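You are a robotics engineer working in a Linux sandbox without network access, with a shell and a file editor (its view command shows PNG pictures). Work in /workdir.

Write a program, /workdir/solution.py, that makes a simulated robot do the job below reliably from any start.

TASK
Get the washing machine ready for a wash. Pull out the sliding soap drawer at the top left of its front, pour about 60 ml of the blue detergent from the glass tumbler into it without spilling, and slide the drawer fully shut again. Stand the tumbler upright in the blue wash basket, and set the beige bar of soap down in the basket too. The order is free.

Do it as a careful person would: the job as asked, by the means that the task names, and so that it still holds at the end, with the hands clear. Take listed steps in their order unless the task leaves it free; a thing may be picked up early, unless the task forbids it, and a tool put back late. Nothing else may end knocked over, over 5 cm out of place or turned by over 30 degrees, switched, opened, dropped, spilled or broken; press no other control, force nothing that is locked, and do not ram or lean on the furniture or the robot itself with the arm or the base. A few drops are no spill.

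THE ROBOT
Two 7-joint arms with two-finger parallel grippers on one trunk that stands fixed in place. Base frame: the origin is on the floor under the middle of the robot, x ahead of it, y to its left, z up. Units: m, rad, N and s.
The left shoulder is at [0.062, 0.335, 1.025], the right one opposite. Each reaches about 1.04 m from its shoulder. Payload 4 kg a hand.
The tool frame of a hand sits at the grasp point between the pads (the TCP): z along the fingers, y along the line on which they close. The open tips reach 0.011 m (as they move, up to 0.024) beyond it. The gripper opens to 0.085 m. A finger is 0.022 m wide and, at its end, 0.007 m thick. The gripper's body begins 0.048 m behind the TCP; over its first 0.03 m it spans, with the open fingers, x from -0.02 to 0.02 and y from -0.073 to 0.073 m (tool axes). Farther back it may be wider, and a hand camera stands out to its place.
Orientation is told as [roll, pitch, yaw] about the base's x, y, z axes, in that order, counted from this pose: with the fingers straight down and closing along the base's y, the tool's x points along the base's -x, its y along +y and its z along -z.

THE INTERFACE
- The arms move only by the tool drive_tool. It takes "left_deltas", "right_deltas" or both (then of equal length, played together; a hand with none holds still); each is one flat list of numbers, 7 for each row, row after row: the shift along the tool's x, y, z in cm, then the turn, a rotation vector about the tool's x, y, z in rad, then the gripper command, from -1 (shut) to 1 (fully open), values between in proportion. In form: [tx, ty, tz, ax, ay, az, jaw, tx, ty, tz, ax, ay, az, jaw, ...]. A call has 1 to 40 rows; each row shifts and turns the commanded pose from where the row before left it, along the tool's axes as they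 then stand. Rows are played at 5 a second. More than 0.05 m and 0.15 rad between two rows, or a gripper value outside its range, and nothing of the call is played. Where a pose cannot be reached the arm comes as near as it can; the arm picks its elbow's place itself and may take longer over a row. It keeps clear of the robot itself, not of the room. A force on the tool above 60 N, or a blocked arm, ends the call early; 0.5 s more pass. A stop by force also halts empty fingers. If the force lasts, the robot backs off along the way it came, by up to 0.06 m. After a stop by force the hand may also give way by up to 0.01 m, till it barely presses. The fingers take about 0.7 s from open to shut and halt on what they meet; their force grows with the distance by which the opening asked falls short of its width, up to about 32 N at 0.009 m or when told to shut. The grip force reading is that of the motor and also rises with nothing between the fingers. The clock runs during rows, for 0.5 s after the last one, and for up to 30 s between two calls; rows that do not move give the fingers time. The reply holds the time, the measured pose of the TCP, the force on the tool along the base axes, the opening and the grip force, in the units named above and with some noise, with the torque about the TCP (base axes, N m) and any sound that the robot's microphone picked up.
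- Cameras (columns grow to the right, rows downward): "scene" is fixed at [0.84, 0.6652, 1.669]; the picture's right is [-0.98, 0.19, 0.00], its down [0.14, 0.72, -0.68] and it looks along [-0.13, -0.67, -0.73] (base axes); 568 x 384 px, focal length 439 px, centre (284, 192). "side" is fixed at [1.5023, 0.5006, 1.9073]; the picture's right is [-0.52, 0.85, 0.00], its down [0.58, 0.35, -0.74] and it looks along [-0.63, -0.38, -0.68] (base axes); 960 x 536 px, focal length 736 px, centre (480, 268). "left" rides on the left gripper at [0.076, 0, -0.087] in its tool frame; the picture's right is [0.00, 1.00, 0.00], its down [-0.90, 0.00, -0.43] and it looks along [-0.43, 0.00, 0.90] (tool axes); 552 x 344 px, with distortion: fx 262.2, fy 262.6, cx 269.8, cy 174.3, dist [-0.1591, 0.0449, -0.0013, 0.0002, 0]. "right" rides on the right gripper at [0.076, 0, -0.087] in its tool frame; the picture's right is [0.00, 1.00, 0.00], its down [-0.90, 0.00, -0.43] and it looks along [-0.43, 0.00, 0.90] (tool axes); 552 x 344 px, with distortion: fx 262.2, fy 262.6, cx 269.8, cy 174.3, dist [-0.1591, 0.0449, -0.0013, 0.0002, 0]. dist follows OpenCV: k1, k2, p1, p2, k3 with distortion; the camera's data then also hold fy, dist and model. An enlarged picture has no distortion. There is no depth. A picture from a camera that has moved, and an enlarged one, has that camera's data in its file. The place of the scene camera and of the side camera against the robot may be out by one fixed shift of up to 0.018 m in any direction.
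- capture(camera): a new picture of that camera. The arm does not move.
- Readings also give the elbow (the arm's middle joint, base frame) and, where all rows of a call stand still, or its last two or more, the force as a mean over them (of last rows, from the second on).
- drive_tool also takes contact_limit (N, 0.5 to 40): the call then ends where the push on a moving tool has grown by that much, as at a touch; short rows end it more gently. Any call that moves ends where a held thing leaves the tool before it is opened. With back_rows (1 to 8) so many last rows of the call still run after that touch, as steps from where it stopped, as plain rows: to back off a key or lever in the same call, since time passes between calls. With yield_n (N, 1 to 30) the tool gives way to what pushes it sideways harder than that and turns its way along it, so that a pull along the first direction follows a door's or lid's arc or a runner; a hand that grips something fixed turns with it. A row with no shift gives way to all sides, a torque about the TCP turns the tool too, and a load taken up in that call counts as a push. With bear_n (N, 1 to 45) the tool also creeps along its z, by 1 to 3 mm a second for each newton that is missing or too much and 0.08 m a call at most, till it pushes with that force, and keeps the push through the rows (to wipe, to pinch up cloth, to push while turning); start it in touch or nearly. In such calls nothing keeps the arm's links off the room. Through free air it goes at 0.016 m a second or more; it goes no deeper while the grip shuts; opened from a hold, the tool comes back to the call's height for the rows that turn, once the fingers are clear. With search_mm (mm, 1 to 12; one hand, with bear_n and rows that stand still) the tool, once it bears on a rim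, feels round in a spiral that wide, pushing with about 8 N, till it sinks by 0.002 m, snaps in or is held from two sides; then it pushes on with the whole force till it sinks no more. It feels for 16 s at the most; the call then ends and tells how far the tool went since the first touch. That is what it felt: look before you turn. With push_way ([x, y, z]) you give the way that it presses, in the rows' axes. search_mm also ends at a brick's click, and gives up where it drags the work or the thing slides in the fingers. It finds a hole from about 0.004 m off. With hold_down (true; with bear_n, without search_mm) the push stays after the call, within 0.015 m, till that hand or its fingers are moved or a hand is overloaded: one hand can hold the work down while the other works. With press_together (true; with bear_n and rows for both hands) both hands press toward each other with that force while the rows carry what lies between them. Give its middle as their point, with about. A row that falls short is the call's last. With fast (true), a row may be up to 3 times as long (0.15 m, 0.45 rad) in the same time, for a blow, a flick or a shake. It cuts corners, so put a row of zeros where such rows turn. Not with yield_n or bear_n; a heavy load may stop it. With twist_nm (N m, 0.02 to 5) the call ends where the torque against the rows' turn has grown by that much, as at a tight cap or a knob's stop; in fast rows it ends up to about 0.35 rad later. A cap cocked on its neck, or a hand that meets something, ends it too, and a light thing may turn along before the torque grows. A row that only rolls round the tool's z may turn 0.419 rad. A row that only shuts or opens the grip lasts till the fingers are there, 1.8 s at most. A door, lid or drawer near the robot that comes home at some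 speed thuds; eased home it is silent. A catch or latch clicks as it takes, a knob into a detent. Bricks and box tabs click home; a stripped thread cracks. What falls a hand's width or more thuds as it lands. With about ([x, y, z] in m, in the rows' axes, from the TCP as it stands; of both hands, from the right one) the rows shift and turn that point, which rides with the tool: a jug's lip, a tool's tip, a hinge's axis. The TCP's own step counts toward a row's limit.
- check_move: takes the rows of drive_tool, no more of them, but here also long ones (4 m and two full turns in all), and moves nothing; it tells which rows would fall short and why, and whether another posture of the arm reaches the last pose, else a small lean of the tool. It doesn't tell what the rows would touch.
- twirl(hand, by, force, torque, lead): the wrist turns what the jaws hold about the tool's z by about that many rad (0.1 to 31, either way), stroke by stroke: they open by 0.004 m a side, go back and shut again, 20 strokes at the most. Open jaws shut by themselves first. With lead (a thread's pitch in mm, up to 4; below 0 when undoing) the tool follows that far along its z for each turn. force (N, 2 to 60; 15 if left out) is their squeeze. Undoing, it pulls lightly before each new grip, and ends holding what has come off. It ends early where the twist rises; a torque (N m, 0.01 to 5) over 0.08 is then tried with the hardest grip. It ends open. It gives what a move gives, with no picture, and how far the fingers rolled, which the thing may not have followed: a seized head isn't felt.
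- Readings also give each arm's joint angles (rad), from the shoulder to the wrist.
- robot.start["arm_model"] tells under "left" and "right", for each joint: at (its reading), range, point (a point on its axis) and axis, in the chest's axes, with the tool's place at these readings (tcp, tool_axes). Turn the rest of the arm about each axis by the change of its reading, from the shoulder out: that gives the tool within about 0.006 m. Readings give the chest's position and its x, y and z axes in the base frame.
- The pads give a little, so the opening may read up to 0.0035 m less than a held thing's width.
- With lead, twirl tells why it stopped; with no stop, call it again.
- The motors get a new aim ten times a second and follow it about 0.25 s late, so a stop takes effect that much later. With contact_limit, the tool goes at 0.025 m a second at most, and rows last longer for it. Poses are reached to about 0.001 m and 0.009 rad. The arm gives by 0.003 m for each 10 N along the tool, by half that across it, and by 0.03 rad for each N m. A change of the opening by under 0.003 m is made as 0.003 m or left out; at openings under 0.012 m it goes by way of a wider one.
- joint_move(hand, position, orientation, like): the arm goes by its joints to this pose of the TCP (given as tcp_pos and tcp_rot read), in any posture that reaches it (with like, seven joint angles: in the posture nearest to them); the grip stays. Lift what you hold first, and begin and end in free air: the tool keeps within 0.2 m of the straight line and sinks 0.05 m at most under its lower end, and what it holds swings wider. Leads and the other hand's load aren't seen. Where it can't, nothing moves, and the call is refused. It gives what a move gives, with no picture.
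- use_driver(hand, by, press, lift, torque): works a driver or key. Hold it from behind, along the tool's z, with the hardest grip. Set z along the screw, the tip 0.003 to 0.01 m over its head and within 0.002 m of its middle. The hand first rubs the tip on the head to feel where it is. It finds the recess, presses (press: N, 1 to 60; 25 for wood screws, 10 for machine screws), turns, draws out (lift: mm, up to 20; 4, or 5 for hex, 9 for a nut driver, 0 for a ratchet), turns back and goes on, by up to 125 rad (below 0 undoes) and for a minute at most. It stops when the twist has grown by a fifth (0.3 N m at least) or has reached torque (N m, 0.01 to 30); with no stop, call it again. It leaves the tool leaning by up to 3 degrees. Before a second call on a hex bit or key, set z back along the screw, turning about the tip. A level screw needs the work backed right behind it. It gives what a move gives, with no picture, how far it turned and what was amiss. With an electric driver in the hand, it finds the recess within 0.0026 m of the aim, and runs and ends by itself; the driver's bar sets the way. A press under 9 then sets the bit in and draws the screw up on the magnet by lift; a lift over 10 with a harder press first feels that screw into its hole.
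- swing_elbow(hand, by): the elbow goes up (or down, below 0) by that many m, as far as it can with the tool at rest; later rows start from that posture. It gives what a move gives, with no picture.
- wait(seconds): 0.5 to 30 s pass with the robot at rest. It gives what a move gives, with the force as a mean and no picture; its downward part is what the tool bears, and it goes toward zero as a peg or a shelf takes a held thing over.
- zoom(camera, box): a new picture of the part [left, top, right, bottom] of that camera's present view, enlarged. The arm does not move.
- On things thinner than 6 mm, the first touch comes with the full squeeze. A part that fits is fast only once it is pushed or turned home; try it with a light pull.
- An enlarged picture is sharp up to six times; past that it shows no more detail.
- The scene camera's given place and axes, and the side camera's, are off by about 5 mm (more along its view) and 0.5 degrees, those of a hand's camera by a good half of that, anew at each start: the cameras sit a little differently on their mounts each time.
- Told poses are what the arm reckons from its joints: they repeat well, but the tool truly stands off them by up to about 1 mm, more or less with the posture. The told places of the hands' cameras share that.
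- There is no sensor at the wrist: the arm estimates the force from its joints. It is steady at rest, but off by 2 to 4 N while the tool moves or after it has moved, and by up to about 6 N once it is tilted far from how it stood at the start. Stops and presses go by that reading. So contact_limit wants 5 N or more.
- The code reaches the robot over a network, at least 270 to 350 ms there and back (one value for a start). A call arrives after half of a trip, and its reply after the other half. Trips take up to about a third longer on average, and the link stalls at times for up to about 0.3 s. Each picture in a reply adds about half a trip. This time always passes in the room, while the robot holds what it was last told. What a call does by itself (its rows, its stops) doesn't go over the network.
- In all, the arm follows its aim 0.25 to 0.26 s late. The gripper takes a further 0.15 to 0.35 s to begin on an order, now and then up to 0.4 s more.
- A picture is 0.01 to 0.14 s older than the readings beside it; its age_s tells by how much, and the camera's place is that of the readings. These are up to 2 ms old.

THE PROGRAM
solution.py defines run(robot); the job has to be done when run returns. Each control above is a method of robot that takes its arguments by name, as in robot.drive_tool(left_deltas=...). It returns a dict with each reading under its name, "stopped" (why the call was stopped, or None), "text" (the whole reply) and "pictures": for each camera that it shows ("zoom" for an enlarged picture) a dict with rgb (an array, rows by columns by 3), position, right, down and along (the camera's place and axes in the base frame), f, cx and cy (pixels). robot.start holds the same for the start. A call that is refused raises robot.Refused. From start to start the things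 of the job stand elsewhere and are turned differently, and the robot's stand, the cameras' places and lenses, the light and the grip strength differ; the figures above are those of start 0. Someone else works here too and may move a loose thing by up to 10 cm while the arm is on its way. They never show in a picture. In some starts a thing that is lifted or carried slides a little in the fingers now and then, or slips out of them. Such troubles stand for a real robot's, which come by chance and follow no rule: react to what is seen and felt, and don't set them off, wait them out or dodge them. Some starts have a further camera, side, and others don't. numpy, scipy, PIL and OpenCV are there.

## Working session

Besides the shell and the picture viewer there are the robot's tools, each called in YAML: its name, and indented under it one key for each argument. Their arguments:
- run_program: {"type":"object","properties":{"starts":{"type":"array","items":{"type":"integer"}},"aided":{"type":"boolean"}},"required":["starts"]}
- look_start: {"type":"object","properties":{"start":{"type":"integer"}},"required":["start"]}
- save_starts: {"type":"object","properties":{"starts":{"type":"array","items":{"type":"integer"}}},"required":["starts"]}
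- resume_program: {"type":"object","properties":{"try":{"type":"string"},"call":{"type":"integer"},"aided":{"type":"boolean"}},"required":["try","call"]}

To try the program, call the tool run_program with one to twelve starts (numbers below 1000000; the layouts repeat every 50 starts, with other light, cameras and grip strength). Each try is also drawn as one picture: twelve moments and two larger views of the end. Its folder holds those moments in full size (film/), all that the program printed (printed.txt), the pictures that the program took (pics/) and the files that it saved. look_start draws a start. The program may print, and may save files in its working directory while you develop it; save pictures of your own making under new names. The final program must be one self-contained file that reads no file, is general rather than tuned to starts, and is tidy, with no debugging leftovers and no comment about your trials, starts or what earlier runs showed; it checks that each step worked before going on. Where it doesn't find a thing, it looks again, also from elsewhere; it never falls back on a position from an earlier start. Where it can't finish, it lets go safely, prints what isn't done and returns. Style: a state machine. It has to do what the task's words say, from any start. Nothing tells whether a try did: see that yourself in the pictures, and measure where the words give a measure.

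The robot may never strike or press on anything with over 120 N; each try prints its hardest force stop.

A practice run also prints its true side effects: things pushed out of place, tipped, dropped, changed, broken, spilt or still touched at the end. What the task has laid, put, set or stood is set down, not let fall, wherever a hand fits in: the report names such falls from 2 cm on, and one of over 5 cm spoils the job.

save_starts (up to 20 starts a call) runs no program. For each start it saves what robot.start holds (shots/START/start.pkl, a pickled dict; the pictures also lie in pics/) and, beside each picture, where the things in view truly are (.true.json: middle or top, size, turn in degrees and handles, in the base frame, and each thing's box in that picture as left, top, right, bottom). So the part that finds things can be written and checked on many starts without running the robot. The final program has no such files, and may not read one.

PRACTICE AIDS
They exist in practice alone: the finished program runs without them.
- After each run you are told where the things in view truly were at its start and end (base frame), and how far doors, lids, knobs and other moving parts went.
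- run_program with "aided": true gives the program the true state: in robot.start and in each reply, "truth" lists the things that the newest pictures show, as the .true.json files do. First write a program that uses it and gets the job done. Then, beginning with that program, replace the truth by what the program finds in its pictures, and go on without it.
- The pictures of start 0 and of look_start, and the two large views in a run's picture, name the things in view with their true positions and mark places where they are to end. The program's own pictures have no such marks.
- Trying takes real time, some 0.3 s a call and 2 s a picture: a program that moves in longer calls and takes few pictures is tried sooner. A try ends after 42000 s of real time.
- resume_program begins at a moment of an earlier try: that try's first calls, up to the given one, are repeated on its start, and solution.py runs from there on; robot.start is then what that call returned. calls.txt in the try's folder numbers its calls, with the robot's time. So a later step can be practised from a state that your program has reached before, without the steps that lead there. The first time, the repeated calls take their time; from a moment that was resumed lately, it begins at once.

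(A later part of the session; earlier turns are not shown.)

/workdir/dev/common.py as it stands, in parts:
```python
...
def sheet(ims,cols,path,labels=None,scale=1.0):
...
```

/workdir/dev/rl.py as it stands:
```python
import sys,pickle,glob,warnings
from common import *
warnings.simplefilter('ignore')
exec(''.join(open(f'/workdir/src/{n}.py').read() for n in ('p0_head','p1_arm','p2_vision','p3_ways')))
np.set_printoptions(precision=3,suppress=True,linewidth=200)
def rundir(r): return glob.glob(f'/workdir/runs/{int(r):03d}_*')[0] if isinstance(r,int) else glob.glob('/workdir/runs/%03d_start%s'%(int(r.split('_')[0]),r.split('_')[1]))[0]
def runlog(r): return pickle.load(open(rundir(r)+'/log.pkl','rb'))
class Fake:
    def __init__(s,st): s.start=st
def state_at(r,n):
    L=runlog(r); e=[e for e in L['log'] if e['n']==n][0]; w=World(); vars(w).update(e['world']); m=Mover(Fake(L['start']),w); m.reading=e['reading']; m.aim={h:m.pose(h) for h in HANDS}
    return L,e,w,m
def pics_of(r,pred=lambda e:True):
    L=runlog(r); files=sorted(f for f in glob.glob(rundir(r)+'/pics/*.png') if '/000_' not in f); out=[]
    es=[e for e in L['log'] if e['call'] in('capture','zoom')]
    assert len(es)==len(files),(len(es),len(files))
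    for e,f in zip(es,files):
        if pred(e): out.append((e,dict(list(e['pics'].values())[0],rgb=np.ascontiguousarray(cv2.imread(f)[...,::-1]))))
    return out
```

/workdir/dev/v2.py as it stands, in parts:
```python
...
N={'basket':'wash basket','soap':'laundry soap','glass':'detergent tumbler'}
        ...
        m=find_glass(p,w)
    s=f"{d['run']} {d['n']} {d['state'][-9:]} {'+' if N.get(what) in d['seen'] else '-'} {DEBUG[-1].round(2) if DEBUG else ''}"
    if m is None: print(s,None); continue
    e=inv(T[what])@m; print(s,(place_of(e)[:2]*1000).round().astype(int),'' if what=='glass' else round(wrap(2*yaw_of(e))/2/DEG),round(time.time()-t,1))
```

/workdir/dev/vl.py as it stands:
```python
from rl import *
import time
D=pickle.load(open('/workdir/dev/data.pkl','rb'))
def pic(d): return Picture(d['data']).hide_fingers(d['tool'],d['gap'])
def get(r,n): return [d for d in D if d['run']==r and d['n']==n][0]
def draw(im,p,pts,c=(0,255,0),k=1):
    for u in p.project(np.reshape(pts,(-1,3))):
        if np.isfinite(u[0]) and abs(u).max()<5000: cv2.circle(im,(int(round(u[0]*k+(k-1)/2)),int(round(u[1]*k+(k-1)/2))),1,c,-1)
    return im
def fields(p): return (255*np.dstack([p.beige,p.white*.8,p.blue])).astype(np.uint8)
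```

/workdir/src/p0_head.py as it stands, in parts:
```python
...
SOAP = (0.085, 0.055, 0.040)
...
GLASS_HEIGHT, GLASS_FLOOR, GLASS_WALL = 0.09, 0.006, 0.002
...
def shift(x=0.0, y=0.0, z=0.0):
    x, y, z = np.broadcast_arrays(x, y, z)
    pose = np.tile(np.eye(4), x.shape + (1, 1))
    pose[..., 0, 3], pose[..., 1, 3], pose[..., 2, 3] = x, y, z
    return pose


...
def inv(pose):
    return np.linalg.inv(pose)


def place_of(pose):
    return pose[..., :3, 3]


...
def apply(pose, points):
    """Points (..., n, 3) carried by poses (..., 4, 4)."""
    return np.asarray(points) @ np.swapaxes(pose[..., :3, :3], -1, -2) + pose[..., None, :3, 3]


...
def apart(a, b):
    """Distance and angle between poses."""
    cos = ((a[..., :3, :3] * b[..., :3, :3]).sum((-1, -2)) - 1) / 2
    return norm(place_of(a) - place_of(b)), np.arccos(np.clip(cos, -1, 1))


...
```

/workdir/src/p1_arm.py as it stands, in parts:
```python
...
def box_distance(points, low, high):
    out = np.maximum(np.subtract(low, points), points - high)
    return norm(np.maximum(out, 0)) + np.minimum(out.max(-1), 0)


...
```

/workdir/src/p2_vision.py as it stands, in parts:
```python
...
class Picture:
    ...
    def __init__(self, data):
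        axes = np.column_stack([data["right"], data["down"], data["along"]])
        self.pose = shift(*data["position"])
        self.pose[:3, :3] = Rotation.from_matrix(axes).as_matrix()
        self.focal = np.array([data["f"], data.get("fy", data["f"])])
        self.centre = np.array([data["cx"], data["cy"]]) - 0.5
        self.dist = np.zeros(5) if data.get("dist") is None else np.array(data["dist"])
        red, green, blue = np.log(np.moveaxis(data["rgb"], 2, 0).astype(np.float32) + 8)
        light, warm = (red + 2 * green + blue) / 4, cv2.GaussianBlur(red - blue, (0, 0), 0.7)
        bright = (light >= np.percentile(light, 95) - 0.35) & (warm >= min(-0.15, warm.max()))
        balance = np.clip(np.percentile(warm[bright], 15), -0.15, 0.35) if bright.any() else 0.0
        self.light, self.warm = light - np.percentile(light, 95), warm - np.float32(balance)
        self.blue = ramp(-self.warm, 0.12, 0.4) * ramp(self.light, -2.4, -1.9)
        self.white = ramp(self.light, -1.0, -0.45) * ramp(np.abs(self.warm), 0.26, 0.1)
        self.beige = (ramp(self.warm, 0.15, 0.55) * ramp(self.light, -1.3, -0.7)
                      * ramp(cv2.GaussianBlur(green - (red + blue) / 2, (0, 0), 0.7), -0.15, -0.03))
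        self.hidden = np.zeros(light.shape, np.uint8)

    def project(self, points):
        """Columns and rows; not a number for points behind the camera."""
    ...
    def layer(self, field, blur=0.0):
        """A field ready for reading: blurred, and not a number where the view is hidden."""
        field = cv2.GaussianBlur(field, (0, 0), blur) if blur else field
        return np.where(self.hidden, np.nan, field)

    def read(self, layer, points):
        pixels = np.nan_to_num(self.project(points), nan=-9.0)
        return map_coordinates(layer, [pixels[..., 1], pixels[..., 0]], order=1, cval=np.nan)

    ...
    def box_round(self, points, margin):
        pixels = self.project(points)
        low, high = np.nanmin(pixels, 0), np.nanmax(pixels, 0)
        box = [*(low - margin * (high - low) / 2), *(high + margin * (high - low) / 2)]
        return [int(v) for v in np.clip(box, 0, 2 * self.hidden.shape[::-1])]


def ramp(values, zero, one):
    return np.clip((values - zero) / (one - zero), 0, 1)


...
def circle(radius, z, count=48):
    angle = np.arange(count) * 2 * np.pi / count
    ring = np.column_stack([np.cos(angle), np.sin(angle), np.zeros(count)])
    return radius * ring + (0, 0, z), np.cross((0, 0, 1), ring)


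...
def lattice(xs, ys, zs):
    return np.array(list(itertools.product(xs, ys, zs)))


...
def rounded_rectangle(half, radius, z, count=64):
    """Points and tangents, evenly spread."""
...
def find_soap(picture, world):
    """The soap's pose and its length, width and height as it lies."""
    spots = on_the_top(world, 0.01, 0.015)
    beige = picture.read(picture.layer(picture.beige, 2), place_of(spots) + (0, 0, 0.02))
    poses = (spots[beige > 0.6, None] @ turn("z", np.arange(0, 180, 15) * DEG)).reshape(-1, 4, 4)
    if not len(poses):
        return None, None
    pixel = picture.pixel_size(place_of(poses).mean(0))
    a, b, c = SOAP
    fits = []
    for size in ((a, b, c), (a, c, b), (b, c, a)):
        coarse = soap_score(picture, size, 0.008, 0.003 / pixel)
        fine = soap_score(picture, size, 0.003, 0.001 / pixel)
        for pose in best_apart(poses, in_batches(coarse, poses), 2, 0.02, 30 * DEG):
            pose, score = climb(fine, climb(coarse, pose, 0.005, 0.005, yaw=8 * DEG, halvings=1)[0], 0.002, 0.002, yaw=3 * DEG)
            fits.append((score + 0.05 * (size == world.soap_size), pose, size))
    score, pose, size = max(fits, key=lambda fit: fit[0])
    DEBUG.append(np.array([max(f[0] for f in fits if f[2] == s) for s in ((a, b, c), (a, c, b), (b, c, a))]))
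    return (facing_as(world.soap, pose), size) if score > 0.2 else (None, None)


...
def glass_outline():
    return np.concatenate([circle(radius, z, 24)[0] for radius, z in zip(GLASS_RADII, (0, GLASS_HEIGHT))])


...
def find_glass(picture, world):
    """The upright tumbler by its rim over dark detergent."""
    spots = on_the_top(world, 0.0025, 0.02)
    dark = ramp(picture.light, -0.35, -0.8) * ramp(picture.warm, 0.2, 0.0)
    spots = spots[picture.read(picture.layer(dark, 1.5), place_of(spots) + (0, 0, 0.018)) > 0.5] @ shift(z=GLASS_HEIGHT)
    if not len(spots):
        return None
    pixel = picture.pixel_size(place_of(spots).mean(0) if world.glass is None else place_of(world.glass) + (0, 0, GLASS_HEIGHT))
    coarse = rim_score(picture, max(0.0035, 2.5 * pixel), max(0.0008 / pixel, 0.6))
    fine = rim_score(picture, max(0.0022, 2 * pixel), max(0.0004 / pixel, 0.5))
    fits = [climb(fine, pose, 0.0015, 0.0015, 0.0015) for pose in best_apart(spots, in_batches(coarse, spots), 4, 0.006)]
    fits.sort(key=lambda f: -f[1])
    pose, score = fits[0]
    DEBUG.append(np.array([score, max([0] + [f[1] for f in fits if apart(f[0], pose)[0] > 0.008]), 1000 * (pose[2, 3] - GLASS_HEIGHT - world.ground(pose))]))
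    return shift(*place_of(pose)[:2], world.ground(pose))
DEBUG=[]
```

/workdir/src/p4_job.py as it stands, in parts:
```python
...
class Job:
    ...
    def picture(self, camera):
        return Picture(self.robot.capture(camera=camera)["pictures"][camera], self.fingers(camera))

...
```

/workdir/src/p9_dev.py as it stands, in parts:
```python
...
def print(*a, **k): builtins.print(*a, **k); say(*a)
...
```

```bash
cd /workdir/dev; export OMP_NUM_THREADS=1; python v2.py soap 11_2 12_7 12_48 12_1 | paste - - | cut -c1-170
```

```text
11_2 8 survey + [0.8  0.58 0.39] [-1 -7] 0 0.2	11_2 18 take_soap + [0.6  0.41 0.41] [-2  3] 1 0.3
11_2 20 take_soap + [0.91 0.51 0.68] [0 2] 0 0.2	11_2 22 take_soap + [0.77 0.31 0.61] [-1  2] 0 0.2
11_2 33 stow + [1.02 0.61 0.78] [-1  1] 0 0.2	11_2 56 s_to_pour + [ 0.32  0.17 -0.42] [-8 15] -11 0.2
11_2 60 s_to_pour + [ 0.24  0.14 -0.34] [-1  6] -32 0.2	11_2 62 s_to_pour + [0.27 0.16 0.34] [36 23] -23 0.2
11_2 67 s_to_pour + [0.32 0.05 0.39] [ 9 25] -26 0.2	11_2 69 pour + [0.39 0.04 0.09] [37  5] -19 0.2
11_2 71 pour +  None	11_2 73 pour +  None
11_2 75 pour +  None	11_2 77 pour +  None
11_2 82 gauge + [0.4  0.04 0.06] [36  3] -19 0.2	11_2 84 gauge + [ 0.02  0.01 -0.32] None
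11_2 89 gauge + [ 0.25  0.17 -0.38] [-5  5] -2 0.2	11_2 108 ake_glass + [0.69 0.57 0.23] [0 1] 0 0.2
11_2 110 ake_glass + [0.3  0.22 0.06] [ 2 23] -3 0.2	11_2 112 ake_glass + [0.25 0.25 0.49] [25 43] -12 0.2
11_2 117 ake_glass + [0.86 0.83 0.35] [0 1] -1 0.2	11_2 119 stow + [0.43 0.54 0.75] [-13  -9] -54 0.1
11_2 125 stow + [0.6  0.68 0.67] [1 0] -6 0.1	12_1 7 survey + [0.75 0.54 0.61] [-5 -4] 0 0.2
12_1 16 take_soap + [0.82 0.39 0.49] [1 1] 0 0.2	12_1 18 take_soap + [0.83 0.43 0.64] [0 1] 0 0.2
12_1 20 take_soap + [0.87 0.53 0.84] [1 1] 2 0.2	12_1 25 nd_things + [0.68 0.44 0.7 ] [17  1] 2 0.2
12_1 31 take_soap + [0.67 0.54 0.73] [19  1] 1 0.2	12_1 33 take_soap + [0.71 0.66 0.75] [17  0] 2 0.2
12_1 38 nd_things + [0.68 0.52 0.74] [17  1] 1 0.2	12_1 42 take_soap + [0.68 0.51 0.73] [17  1] 2 0.2
12_1 44 take_soap + [0.65 0.6  0.71] [18  0] 2 0.2	12_1 46 take_soap + [0.69 0.68 0.73] [17  0] 2 0.2
12_1 57 take_soap + [0.64 0.59 0.69] [19  0] 2 0.2	12_1 77 nd_things + [0.67 0.59 0.74] [17  1] 1 0.2
12_1 101 s_to_pour + [0.56 0.59 0.42] [-10   5] -1 0.3	12_1 105 s_to_pour + [-0.23  0.19  0.14] None
12_1 107 s_to_pour + [-0.19 -0.23 -0.17] None	12_1 112 s_to_pour + [-0.19 -0.22 -0.23] None
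12_1 114 pour + [0.59 0.54 0.34] [-32 -21] 25 0.2	12_1 116 pour +  None
12_1 118 pour +  None	12_1 120 pour +  None
12_1 122 pour +  None	12_1 129 gauge +  None
12_1 134 gauge + [-0.11 -0.13  0.  ] None	12_1 143 nd_things + [0.63 0.28 0.06] [-15 -10] 9 0.4
12_1 152 nd_things + [0.56 0.23 0.17] [-32 -24] -53 0.4	12_1 187 ake_glass + [0.55 0.55 0.26] [-6 -2] 0 0.2
12_1 189 ake_glass + [0.55 0.48 0.26] [-9  4] -9 0.3	12_1 191 ake_glass + [0.52 0.47 0.26] [-6  3] -5 0.2
12_1 196 ake_glass + [0.47 0.45 0.25] [-4  4] -8 0.2	12_1 198 stow + [0.18 0.13 0.15] None
12_1 204 stow + [0.15 0.12 0.13] None	12_7 10 survey + [0.83 0.61 0.48] [-1  2] 1 0.2
12_7 17 take_soap + [0.65 0.46 0.5 ] [ 0 -2] -1 0.2	12_7 19 take_soap + [0.68 0.4  0.63] [ 1 -2] 0 0.2
12_7 21 take_soap + [0.72 0.41 0.68] [ 1 -2] 0 0.2	12_7 39 nd_things + [0.41 0.48 0.69] [17 -3] 0 0.2
12_7 109 s_to_pour + [-0.23  0.17  0.16] None	12_7 113 s_to_pour + [-0.12  0.1   0.09] None
12_7 115 s_to_pour + [0.18 0.16 0.16] None	12_7 120 s_to_pour +  None
12_7 122 pour +  None	12_7 124 pour +  None
12_7 126 pour +  None	12_7 128 pour +  None
12_7 130 pour +  None	12_7 135 gauge +  None
12_7 137 gauge +  None	12_7 142 gauge +  None
12_7 164 ake_glass +  None	12_7 166 ake_glass +  None
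12_7 168 ake_glass +  None	12_7 173 ake_glass +  None
12_7 175 stow +  None	12_7 181 stow +  None
12_48 8 survey + [0.79 0.44 0.39] [-1 -4] 0 0.2	12_48 19 take_soap + [0.16 0.02 0.14] None
12_48 21 take_soap + [0.44 0.29 0.41] [2 0] -2 0.2	12_48 23 take_soap + [0.58 0.33 0.47] [ 4 -1] 0 0.2
12_48 28 nd_things + [0.42 0.4  0.3 ] [-3 -5] -1 0.2	12_48 32 take_soap + [0.44 0.39 0.3 ] [-3 -5] -2 0.2
12_48 34 take_soap + [0.43 0.4  0.43] [-3 -6] -1 0.2	12_48 36 take_soap + [0.51 0.49 0.44] [ 4 -6] 0 0.2
12_48 49 take_soap + [0.46 0.42 0.46] [-15  -5] -3 0.2	12_48 54 nd_things + [0.33 0.38 0.37] [11  1] -1 0.2
12_48 60 take_soap + [0.36 0.31 0.42] [-20  -4] 0 0.2	12_48 71 take_soap + [0.34 0.35 0.38] [-19  -4] -3 0.2
12_48 73 take_soap + [0.32 0.3  0.41] [-19  -5] -1 0.2	12_48 75 take_soap + [0.34 0.36 0.41] [-16  -4] -2 0.2
12_48 103 s_to_pour + [-0.22 -0.2   0.17] None	12_48 107 s_to_pour + [0.13 0.07 0.07] None
12_48 109 s_to_pour +  None	12_48 114 s_to_pour +  None
12_48 116 pour + [-0.28  0.27  0.23] [ -80 -342] 88 0.2	12_48 118 pour +  None
12_48 120 pour +  None	12_48 122 pour +  None
12_48 124 pour +  None	12_48 129 gauge + [0.34 0.27 0.24] [ -87 -349] -78 0.2
12_48 131 gauge + [0.56 0.49 0.16] [-1  6] 2 0.3	12_48 136 gauge + [0.78 0.71 0.49] [0 6] 0 0.3
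12_48 153 ake_glass + [0.21 0.18 0.66] [8 0] 3 0.2	12_48 155 ake_glass + [-0.2   0.41  0.47] [12 -6] 45 0.2
12_48 157 ake_glass + [-0.19 -0.2   0.15] None	12_48 162 ake_glass +  None
12_48 164 stow +  None	
```

```bash
cd /workdir/dev; export OMP_NUM_THREADS=1; python v2.py glass 11_2 12_7 12_48 12_1 12_31 | paste - - | cut -c1-170
```

```text
11_2 8 survey + [ 0.08  0.07 24.19] [-46 365]  0.2	11_2 18 take_soap + [0.07 0.04 0.5 ] [-49 244]  0.1
11_2 20 take_soap + [0.01 0.   0.56] [ 17 355]  0.1	11_2 22 take_soap + [0.03 0.   2.25] [ 25 343]  0.1
11_2 28 stow + [ 0.3   0.15 -1.31] [ 2 -6]  0.3	11_2 33 stow + [ 0.24  0.18 -1.5 ] [ 1 -7]  0.4
11_2 56 s_to_pour + [ 0.52  0.07 -6.94] [-5 -5]  0.4	11_2 60 s_to_pour + [0.07 0.06 0.  ] [-264  474]  0.4
11_2 62 s_to_pour + [0.06 0.06 0.  ] [-155  280]  0.3	11_2 89 gauge + [ 0.04  0.   -3.38] [-149  139]  0.4
11_2 108 ake_glass + [ 0.68  0.09 -7.13] [-3 -3]  0.3	11_2 110 ake_glass + [ 0.9   0.1  -3.75] [-3 -1]  0.3
11_2 112 ake_glass + [ 0.93  0.12 -3.  ] [-2 -1]  0.2	11_2 125 stow + [ 0.54  0.12 -5.62] [-2  0]  0.2
12_1 7 survey + [0.34 0.   1.13] [3 4]  0.1	12_1 16 take_soap + [ 0.  0. -4.] [ 239 -105]  0.0
12_1 18 take_soap +  None	12_1 20 take_soap +  None
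12_1 25 nd_things + [ 0.  0. -4.] [ 241 -104]  0.0	12_1 31 take_soap +  None
12_1 33 take_soap +  None	12_1 38 nd_things +  None
12_1 42 take_soap + [ 0.  0. -4.] [ 244 -103]  0.0	12_1 44 take_soap +  None
12_1 46 take_soap +  None	12_1 57 take_soap +  None
12_1 77 nd_things + [ 0.  0. -4.] [ 244 -103]  0.0	12_1 101 s_to_pour + [0.61 0.07 3.19] [-1 -1]  0.5
12_1 105 s_to_pour + [0.39 0.03 2.62] [-1  0]  0.4	12_1 107 s_to_pour + [0.43 0.07 2.81] [-3  0]  0.5
12_1 134 gauge + [0.71 0.02 3.37] [-2  0]  0.5	12_1 143 nd_things + [0.03 0.03 1.5 ] [387 -27]  0.4
12_1 152 nd_things + [0.03 0.02 1.5 ] [ 387 -136]  0.4	12_1 187 ake_glass + [ 0.7   0.02 -4.5 ] [-1 -2]  0.3
12_1 189 ake_glass + [ 0.8   0.09 -2.63] [-1 -2]  0.3	12_1 191 ake_glass + [ 0.87  0.13 -2.81] [-1 -2]  0.2
12_1 204 stow + [ 0.47  0.05 -9.19] [-1 -2]  0.2	12_7 10 survey + [ 0.35  0.07 -4.31] [ 2 -5]  0.1
12_7 17 take_soap + [0. 0. 0.] [15 21]  0.0	12_7 19 take_soap +  None
12_7 21 take_soap +  None	12_7 39 nd_things + [0. 0. 0.] [15 21]  0.0
12_7 109 s_to_pour + [ 0.6   0.   -1.31] [ 2 -2]  0.4	12_7 113 s_to_pour + [ 0.37  0.05 -0.75] [ 1 -3]  0.4
12_7 115 s_to_pour + [ 0.45  0.04 -1.31] [ 2 -2]  0.4	12_7 142 gauge + [ 0.67  0.06 -1.5 ] [ 2 -2]  0.4
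12_7 164 ake_glass + [ 0.73  0.07 -4.87] [ 2 -2]  0.4	12_7 166 ake_glass + [ 0.88  0.09 -3.19] [ 2 -2]  0.2
12_7 168 ake_glass + [ 0.91  0.05 -2.62] [ 2 -1]  0.2	12_7 181 stow + [ 0.65  0.06 -7.87] [4 0]  0.1
12_31 5 survey + [0.11 0.07 0.56] [-166  -37]  0.1	12_31 10 take_soap + [ 0.13  0.07 -7.19] [-279  151]  0.1
12_31 12 take_soap + [0. 0. 0.] [-227  117]  0.0	12_31 14 take_soap + [0. 0. 0.] [-272  168]  0.0
12_31 20 stow + [0.3  0.13 5.06] [-7 -4]  0.3	12_31 25 stow + [ 0.06  0.04 -1.31] [-181 -169]  0.3
12_31 44 s_to_pour + [ 0.46  0.04 -5.25] [-5 -4]  0.4	12_31 48 s_to_pour + [ 0.43  0.04 -3.75] [-5 -4]  0.4
12_31 50 s_to_pour + [ 0.44  0.03 -3.56] [-4 -3]  0.5	12_31 77 gauge + [ 0.64  0.02 -4.31] [-5 -3]  0.4
12_31 87 ake_glass + [ 0.67  0.09 -9.56] [-4 -5]  0.4	12_31 89 ake_glass + [ 0.75  0.12 -7.12] [-4 -5]  0.3
12_31 91 ake_glass + [0.11 0.09 0.  ] [-224   55]  0.3	12_31 104 stow + [ 0.12  0.08 -1.88] [ 3 98]  0.2
12_48 8 survey + [  0.11   0.11 -13.13] [-39 169]  0.1	12_48 19 take_soap + [ 0.18  0.17 -4.  ] [228 213]  0.1
12_48 21 take_soap + [0.06 0.04 0.19] [253 193]  0.1	12_48 23 take_soap + [0.03 0.   1.5 ] [268 205]  0.1
12_48 28 nd_things + [0.16 0.16 3.  ] [196 225]  0.2	12_48 32 take_soap + [0.17 0.17 0.75] [196 225]  0.2
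12_48 34 take_soap + [0.06 0.02 1.69] [255 192]  0.1	12_48 36 take_soap + [0.01 0.   0.  ] [267 209]  0.1
12_48 49 take_soap + [0.02 0.01 1.5 ] [261 195]  0.1	12_48 54 nd_things + [0.19 0.17 0.  ] [194 227]  0.2
12_48 60 take_soap + [0.07 0.05 0.  ] [254 192]  0.1	12_48 71 take_soap + [ 0.19  0.17 -3.37] [190 232]  0.2
12_48 73 take_soap + [0.07 0.04 1.5 ] [257 189]  0.1	12_48 75 take_soap + [0.01 0.   0.37] [266 211]  0.1
12_48 103 s_to_pour + [ 0.4   0.03 -3.94] [1 6]  0.3	12_48 107 s_to_pour + [ 0.03  0.03 -4.19] [ 18 104]  0.3
12_48 109 s_to_pour + [0.05 0.04 0.38] [329 345]  0.3	12_48 136 gauge + [ 0.65  0.03 -4.12] [0 6]  0.3
12_48 153 ake_glass + [ 0.8   0.08 -6.75] [-5 -1]  0.3	12_48 155 ake_glass + [ 0.92  0.12 -4.69] [-4  0]  0.3
12_48 157 ake_glass + [ 0.16  0.15 -0.38] [-173  307]  0.3	
```

```bash
cd /workdir/dev; cat > v3.py <<'EOF'
from vl import *
ims=[];lab=[]
def box(size):
    h=np.array(size)/2; P=[]
    for ax,a,b in itertools.product(range(3),(-1,1),(-1,1)):
        for t in np.linspace(-1,1,9): v=np.zeros(3); v[ax]=t; v[ax-1]=a; v[ax-2]=b; P.append(v*h+(0,0,h[2]))
    return np.array(P)
what=sys.argv[1]
for a in sys.argv[2:]:
    r,n=a.split(':'); d=get(r,int(n)); p=pic(d); T=d['true']
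    pts=apply(T['soap'],box(SOAP)) if what=='soap' else apply(T['glass'],glass_outline())
    b=p.box_round(pts,1.0); cx,cy=(b[0]+b[2])//2,(b[1]+b[3])//2; s=max(b[2]-b[0],b[3]-b[1])//2; k=150/s
    M=np.array([[k,0,150-k*cx],[0,k,150-k*cy]])
    im=cv2.warpAffine(d['data']['rgb'],M,(300,300),flags=cv2.INTER_CUBIC); f=cv2.warpAffine(fields(p),M,(300,300))
    for u in p.project(pts)*k+M[:,2]: cv2.circle(f,(int(u[0]),int(u[1])),1,(255,255,255),-1)
    ims+=[im,f]; lab+=[a,'']
sheet(ims,6,'a.png',lab)
EOF
python v3.py soap 12_48:19 12_48:21 12_48:23 12_48:28 12_1:25 12_7:39 11_2:18 11_2:22 11_2:125; cp a.png b.png; python v3.py glass 11_2:8 11_2:60 11_2:89 12_31:5 12_31:91 12_31:104 12_48:8 12_48:107 12_48:157
```

```text
(no output)
```

View /workdir/dev/b.png

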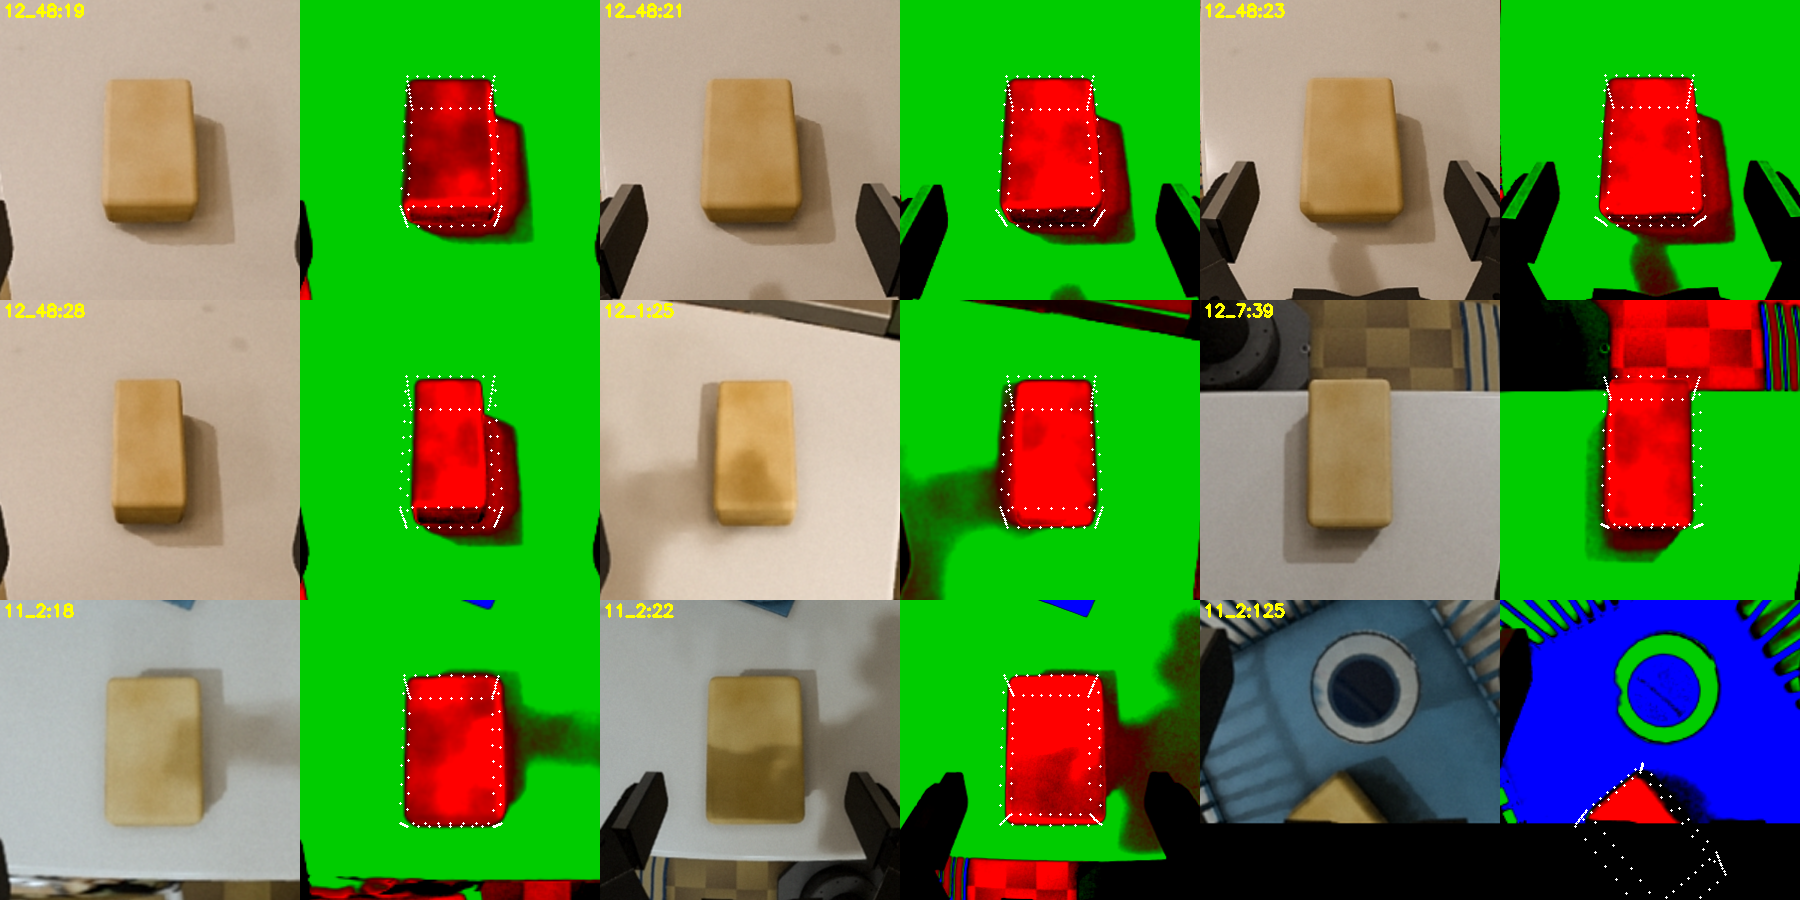

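View /workdir/dev/a.png

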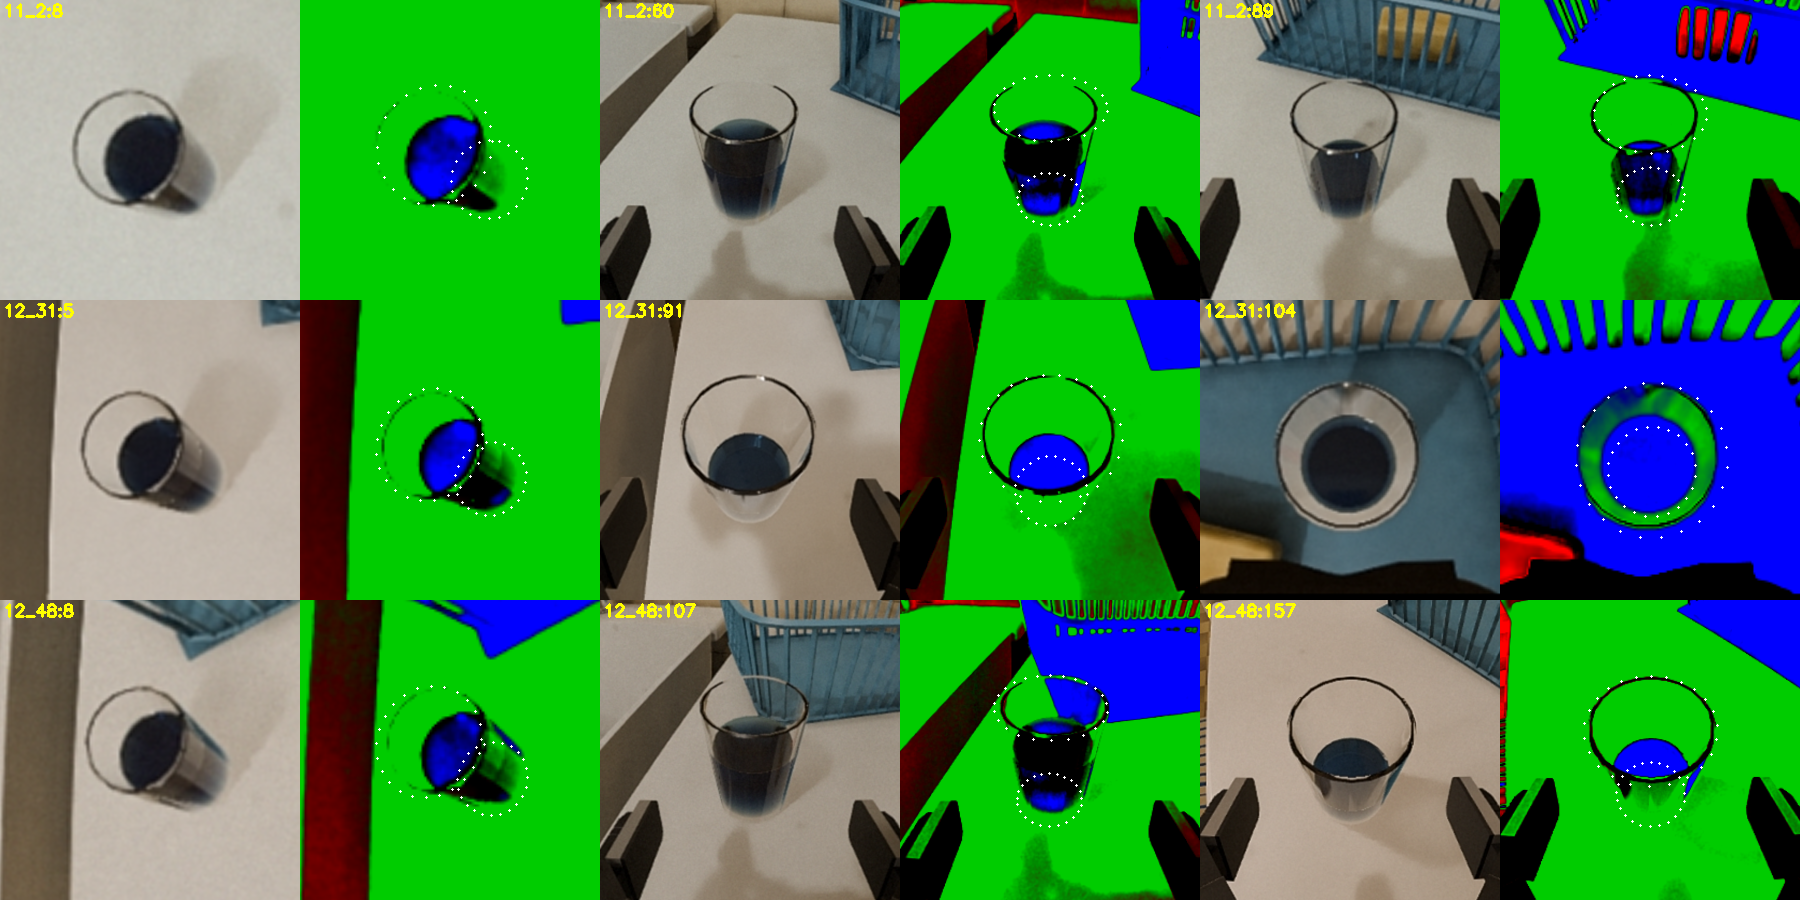

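```bash
cd /workdir/dev; cat > v4.py <<'EOF'
from vl import *
for d in D:
    if d['state'] not in('take_soap','survey') and not d['run'][:2] in('13','14') or d['held'] or (d['run'][:2]=='12' and d['n']>24): continue
    if d['run'][:2]=='13' and d['n']>24: continue
    p=pic(d); T=d['true']; L=np.log(d['data']['rgb'].astype(np.float32)+8)
    g=lambda pts:np.array([p.read(p.layer(L[...,c],1),pts) for c in range(3)]).T
    s=g(apply(T['soap'],lattice(np.linspace(-.03,.03,7),np.linspace(-.018,.018,5),[.04])))
    ring=np.concatenate([rounded_rectangle((.0425+m,.0275+m),.01,0)[0] for m in(.01,.02,.03)]); P=apply(T['soap'],ring); P=P[(apply(inv(T['machine']),P)[:,0]>.03)]
    eye=place_of(p.pose); q=apply(inv(T['soap']),np.array([P+(eye-P)*t for t in np.linspace(0,.3,30)])); P=P[~(box_distance(q,(-.05,-.035,0),(.05,.035,.045))<0).any(0)]
    t=g(P); t=t[np.isfinite(t[:,0])]; s=s[np.isfinite(s[:,0])]
    if not len(s) or not len(t): continue
    w=np.median(t[t[:,1]>np.percentile(t[:,1],70)],0)
    f=lambda v:np.column_stack([v[:,1]-w[1],v[:,0]-v[:,2]-(w[0]-w[2]),v[:,1]-v[:,2]-(w[1]-w[2])])
    print(d['run'],d['n'],'white r-b,g-b',(w[:2]-w[2]).round(2),'soap',np.percentile(f(s),[5,95],0).T.round(2).tolist(),'shadow',f(t)[np.argsort(-f(t)[:,1])[:8]].mean(0).round(2))
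EOF
python v4.py | awk 'NR%2==1'
```

```text
11_2 8 white r-b,g-b [0.08 0.06] soap [[-0.29, -0.16], [0.38, 0.69], [0.26, 0.51]] shadow [-0.23  0.09  0.06]
11_2 20 white r-b,g-b [-0.01  0.02] soap [[-0.67, -0.21], [0.59, 1.11], [0.44, 0.85]] shadow [-0.49  0.24  0.14]
12_1 7 white r-b,g-b [0.11 0.07] soap [[-0.49, -0.18], [0.53, 0.97], [0.38, 0.74]] shadow [-0.37  0.19  0.11]
12_1 18 white r-b,g-b [0.15 0.08] soap [[-0.26, -0.14], [0.49, 0.75], [0.36, 0.56]] shadow [-0.38  0.24  0.15]
12_7 10 white r-b,g-b [0.09 0.05] soap [[-0.25, -0.13], [0.48, 0.7], [0.35, 0.52]] shadow [-0.18  0.09  0.06]
12_7 19 white r-b,g-b [0.07 0.04] soap [[-0.3, -0.18], [0.46, 0.68], [0.33, 0.5]] shadow [-0.45  0.17  0.1 ]
12_31 5 white r-b,g-b [0.14 0.08] soap [[-0.24, -0.13], [0.5, 0.72], [0.36, 0.54]] shadow [-0.19  0.12  0.07]
12_31 12 white r-b,g-b [0.15 0.09] soap [[-0.59, -0.17], [0.53, 1.22], [0.38, 0.96]] shadow [-0.46  0.29  0.18]
12_48 8 white r-b,g-b [0.14 0.08] soap [[-0.32, -0.14], [0.43, 0.77], [0.31, 0.57]] shadow [-0.22  0.14  0.09]
12_48 21 white r-b,g-b [0.2  0.11] soap [[-0.28, -0.17], [0.48, 0.71], [0.34, 0.53]] shadow [-0.51  0.31  0.2 ]
13_1 7 white r-b,g-b [0.1  0.07] soap [[-0.53, -0.19], [0.53, 1.01], [0.39, 0.77]] shadow [-0.36  0.18  0.11]
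13_7 10 white r-b,g-b [0.09 0.05] soap [[-0.26, -0.14], [0.48, 0.71], [0.35, 0.53]] shadow [-0.18  0.09  0.05]
13_31 5 white r-b,g-b [0.14 0.07] soap [[-0.24, -0.13], [0.5, 0.71], [0.37, 0.53]] shadow [-0.18  0.12  0.07]
13_31 21 white r-b,g-b [0.16 0.09] soap [[-0.87, -0.2], [0.52, 1.53], [0.38, 1.24]] shadow [-0.46  0.33  0.21]
13_48 23 white r-b,g-b [0.17 0.08] soap [[-0.92, -0.22], [0.49, 1.27], [0.35, 1.0]] shadow [-0.08  0.04  0.02]
14_7 10 white r-b,g-b [0.1  0.05] soap [[-0.25, -0.14], [0.47, 0.7], [0.35, 0.52]] shadow [-0.18  0.09  0.06]
```

```bash
cd /workdir/dev; python - <<'EOF'
f='/workdir/src/p2_vision.py'; s=open(f).read()
a=s.index("        self.beige = ("); b=s.index("        self.hidden = np.zeros")
s=s[:a]+'''        red_hue = ramp(cv2.GaussianBlur(green - (red + blue) / 2, (0, 0), 0.7), -0.05, -0.2)
        shade = 0.6 * np.minimum(self.light, 0)         # shadows on the white top are warm, too
        self.beige = ramp(self.warm + shade, 0.05, 0.32) * (1 - red_hue)
'''+s[b:]
s=s.replace('''    dark = ramp(picture.light, -0.35, -0.8) * ramp(picture.warm, 0.2, 0.0)
    spots = spots[picture.read(picture.layer(dark, 1.5), place_of(spots) + (0, 0, 0.018)) > 0.5] @ shift(z=GLASS_HEIGHT)
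''','''    axis = apply(spots, lattice([0], [0], (0.015, 0.03, 0.045)))
    spots = spots[(picture.read(picture.layer(picture.light, 1), axis) < -0.7).any(1)] @ shift(z=GLASS_HEIGHT)
''')
s=s.replace("for size in ((a, b, c), (a, c, b), (b, c, a)):","for size in ((a, b, c), (a, c, b), (b, c, a))[:SZ]:").replace("for s in ((a, b, c), (a, c, b), (b, c, a))]","for s in ((a, b, c), (a, c, b), (b, c, a))[:SZ]]").replace("DEBUG=[]","DEBUG=[]; SZ=3")
open(f,'w').write(s)
EOF
python - <<'EOF'
s=open('/workdir/dev/v2.py').read()
s=s.replace("""    s=f"{d['run']}""","""    if what in('soap','glass'):
        pts=apply(T[what],glass_outline()[24:] if what=='glass' else lattice((-.04,0,.04),(-.027,.027),(0,.04))); vis=np.isfinite(p.read(p.layer(p.light),pts)).mean()
        dented=what=='soap' and d['run'] in('12_1','12_7','12_48') and d['n']>24
        if dented: continue
        if vis<.7:
            if m is None or apart(m,T[what])[0]<.02: continue
            print('FALSE',end=' ')
    s=f"{d['run']}""").replace(" {'+' if N.get(what) in d['seen'] else '-'}","").replace(",round(time.time()-t,1))",")").replace("d['state'][-9:]","d['state'][-5:]")
open('/workdir/dev/v2.py','w').write(s)
EOF
export OMP_NUM_THREADS=1; python v2.py soap > p1.txt 2>&1 & python v2.py glass > p2.txt 2>&1; wait; cat p1.txt | paste - - - | cut -c1-190; echo; grep -v FALSE p2.txt | paste - - - | cut -c1-190; grep FALSE p2.txt | awk '{print $5,$6}' | tr -d '[' | awk '{print $1}' | sort -n | tail -5
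```

```text
11_2 8 urvey [0.91 0.68 0.46] [ 0 -6] 0	11_2 18 _soap [0.97 0.59 0.65] [-1  1] 0	11_2 20 _soap [1.04 0.51 0.8 ] [0 2] 0
11_2 22 _soap [1.05 0.49 0.92] [0 2] 0	11_2 33 stow [1.03 0.58 0.79] [-1  1] 0	11_2 56 _pour [ 0.24  0.09 -0.49] [-9 14] -12
11_2 60 _pour [ 0.25  0.15 -0.34] [0 9] -25	11_2 62 _pour [0.29 0.27 0.15] [ 9 15] -32	FALSE 11_2 67 _pour [0.37 0.12 0.4 ] [ 8 23] -26
11_2 69 pour [ 0.26 -0.08  0.04] [37  8] -21	11_2 82 gauge [0.17 0.01 0.01] None	11_2 84 gauge [ 0.02  0.05 -0.37] None
11_2 89 gauge [ 0.24  0.15 -0.41] [-4 10] -2	11_2 108 glass [0.7  0.55 0.26] [ 0 -1] 0	11_2 110 glass [0.32 0.23 0.05] [ 1 23] -3
11_2 112 glass [0.19 0.21 0.49] [24 44] -12	11_2 117 glass [0.79 0.71 0.3 ] [ 0 -1] 3	FALSE 11_2 125 stow [0.62 0.68 0.7 ] [-20  -4] -87
12_1 7 urvey [0.97 0.56 0.53] [-5 -4] 0	12_1 16 _soap [1.03 0.48 0.6 ] [0 2] 0	12_1 18 _soap [1.04 0.5  0.74] [0 2] 1
12_1 20 _soap [1.05 0.59 0.97] [0 2] 0	12_7 10 urvey [0.98 0.71 0.48] [-1  1] 1	12_7 17 _soap [0.97 0.68 0.74] [ 0 -1] 0
12_7 19 _soap [1.   0.55 0.79] [ 0 -1] -1	12_7 21 _soap [1.   0.53 0.84] [ 0 -1] 0	12_31 5 urvey [0.97 0.54 0.54] [ 2 -1] 0
12_31 10 _soap [1.04 0.54 0.55] [-1 -1] 0	12_31 12 _soap [0.99 0.48 0.8 ] [-2 -1] 0	12_31 14 _soap [1.   0.45 0.96] [-2 -1] 0
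12_31 25 stow [0.91 0.49 0.8 ] [-3 -2] -1	12_31 44 _pour [ 0.18  0.09 -0.35] None	12_31 48 _pour [ 0.4   0.14 -0.21] [ -2 -10] -19
12_31 50 _pour [ 0.38  0.27 -0.1 ] [  1 -11] -14	12_31 55 _pour [ 0.41  0.2  -0.14] [-1  8] 64	12_31 57 pour [0.36 0.15 0.08] [-13 -15] -15
12_31 70 gauge [ 0.37  0.15 -0.22] [-13 -17] -16	12_31 72 gauge [ 0.29  0.21 -0.12] [  2 -13] -26	12_31 77 gauge [ 0.11  0.12 -0.32] None
12_31 87 glass [ 0.21  0.05 -0.15] [-2 10] -14	12_31 89 glass [-0.03 -0.09  0.  ] None	12_31 91 glass [-0.03 -0.11 -0.05] None
12_31 96 glass [0.53 0.51 0.21] [0 4] -5	12_48 8 urvey [0.93 0.55 0.44] [-2 -4] 1	12_48 19 _soap [0.79 0.41 0.49] [1 0] 1
12_48 21 _soap [1.01 0.49 0.73] [1 0] 0	12_48 23 _soap [1.02 0.56 0.94] [ 1 -1] 0	13_1 7 urvey [0.97 0.55 0.52] [-6 -3] 0
13_1 32 hings [1.03 0.66 0.9 ] [0 2] 0	13_1 40 _soap [0.78 0.65 0.64] [0 6] 2	13_7 10 urvey [0.97 0.71 0.48] [-1  1] -1
13_7 37 hings [1.04 0.6  0.67] [ 1 -2] -1	13_31 5 urvey [0.96 0.52 0.55] [ 2 -1] 0	13_31 21 hings [1.01 0.55 0.77] [-4 -1] 3
13_31 29 _soap [1.   0.74 0.8 ] [-2 -2] 0	13_31 41 _soap [1.01 0.74 0.82] [-2 -2] 0	13_31 53 _soap [1.01 0.74 0.82] [-2 -2] 0
13_48 8 urvey [0.92 0.54 0.45] [-1 -3] 1	14_1 7 urvey [0.97 0.55 0.53] [-6 -4] 0	14_7 10 urvey [0.98 0.71 0.46] [-1  1] 0
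14_48 8 urvey [0.91 0.54 0.44] [-1 -3] 1		

11_2 8 urvey [ 0.08  0.07 24.19] [-46 365] 	11_2 56 _pour [ 0.52  0.07 -6.94] [-5 -5] 	11_2 60 _pour [0.06 0.06 0.  ] [-175  236] 
11_2 62 _pour [0.06 0.06 0.  ] [-155  280] 	11_2 89 gauge [ 0.13  0.02 -0.38] [ 42 243] 	11_2 108 glass [ 0.68  0.09 -7.13] [-3 -3] 
11_2 110 glass [ 0.9   0.1  -3.75] [-3 -1] 	11_2 112 glass [ 0.93  0.12 -3.  ] [-2 -1] 	11_2 125 stow [ 0.54  0.12 -5.62] [-2  0] 
12_1 7 urvey [0.34 0.07 1.13] [3 4] 	12_1 101 _pour [0.61 0.05 3.19] [-1 -1] 	12_1 105 _pour [0.39 0.03 2.62] [-1  0] 
12_1 107 _pour [0.43 0.07 2.81] [-3  0] 	12_1 134 gauge [0.71 0.02 3.37] [-2  0] 	12_1 143 hings [0.05 0.03 0.38] [  12 -135] 
12_1 152 hings [0.03 0.02 1.31] [-57   8] 	12_1 187 glass [ 0.7   0.09 -4.5 ] [-1 -2] 	12_1 189 glass [ 0.8   0.18 -2.63] [-1 -2] 
12_1 191 glass [ 0.87  0.13 -2.63] [-1 -2] 	12_1 204 stow [ 0.47  0.05 -9.19] [-1 -2] 	12_7 10 urvey [ 0.35  0.11 -4.31] [ 2 -5] 
12_7 109 _pour [ 0.6   0.03 -1.31] [ 2 -2] 	12_7 113 _pour [ 0.37  0.05 -0.75] [ 1 -3] 	12_7 115 _pour [ 0.45  0.07 -1.31] [ 2 -2] 
12_7 142 gauge [ 0.67  0.06 -1.5 ] [ 2 -2] 	12_7 164 glass [ 0.73  0.07 -4.87] [ 2 -2] 	12_7 166 glass [ 0.88  0.09 -3.19] [ 2 -2] 
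12_7 168 glass [ 0.91  0.05 -2.62] [ 2 -1] 	12_7 181 stow [ 0.65  0.06 -7.87] [4 0] 	12_31 5 urvey [  0.22   0.11 -11.25] [ 0 -5] 
12_31 44 _pour [ 0.46  0.07 -5.25] [-5 -4] 	12_31 48 _pour [ 0.43  0.05 -3.75] [-5 -4] 	12_31 50 _pour [ 0.44  0.03 -3.56] [-4 -3] 
12_31 77 gauge [ 0.64  0.11 -4.31] [-5 -3] 	12_31 87 glass [ 0.67  0.09 -9.56] [-4 -5] 	12_31 89 glass [ 0.75  0.12 -7.12] [-4 -5] 
12_31 91 glass [0.11 0.09 0.  ] [-224   55] 	12_31 104 stow [ 0.12  0.08 -1.88] [ 3 98] 	12_48 8 urvey [  0.11   0.07 -13.13] [-39 169] 
12_48 103 _pour [ 0.4   0.03 -3.94] [1 6] 	12_48 107 _pour [0.04 0.03 0.  ] [ 68 293] 	12_48 109 _pour [ 0.44  0.05 -3.75] [0 5] 
12_48 136 gauge [ 0.65  0.07 -4.12] [0 6] 	12_48 153 glass [ 0.8   0.08 -6.75] [-5 -1] 	12_48 155 glass [ 0.92  0.17 -4.69] [-4  0] 
12_48 157 glass [ 0.94  0.16 -4.87] [-4  0] 	13_1 7 urvey [0.34 0.1  0.38] [3 4] 	13_7 10 urvey [ 0.34  0.1  -4.12] [ 2 -5] 
13_31 5 urvey [  0.25   0.12 -12.37] [ 0 -5] 	13_48 8 urvey [  0.12   0.1  -19.5 ] [-44 173] 	14_1 7 urvey [0.34 0.07 0.56] [3 4] 
14_7 10 urvey [ 0.36  0.11 -4.13] [ 2 -4] 	14_48 8 urvey [  0.12   0.09 -14.62] [-40 169] 	
0.18
0.18
0.19
0.19
0.24
```

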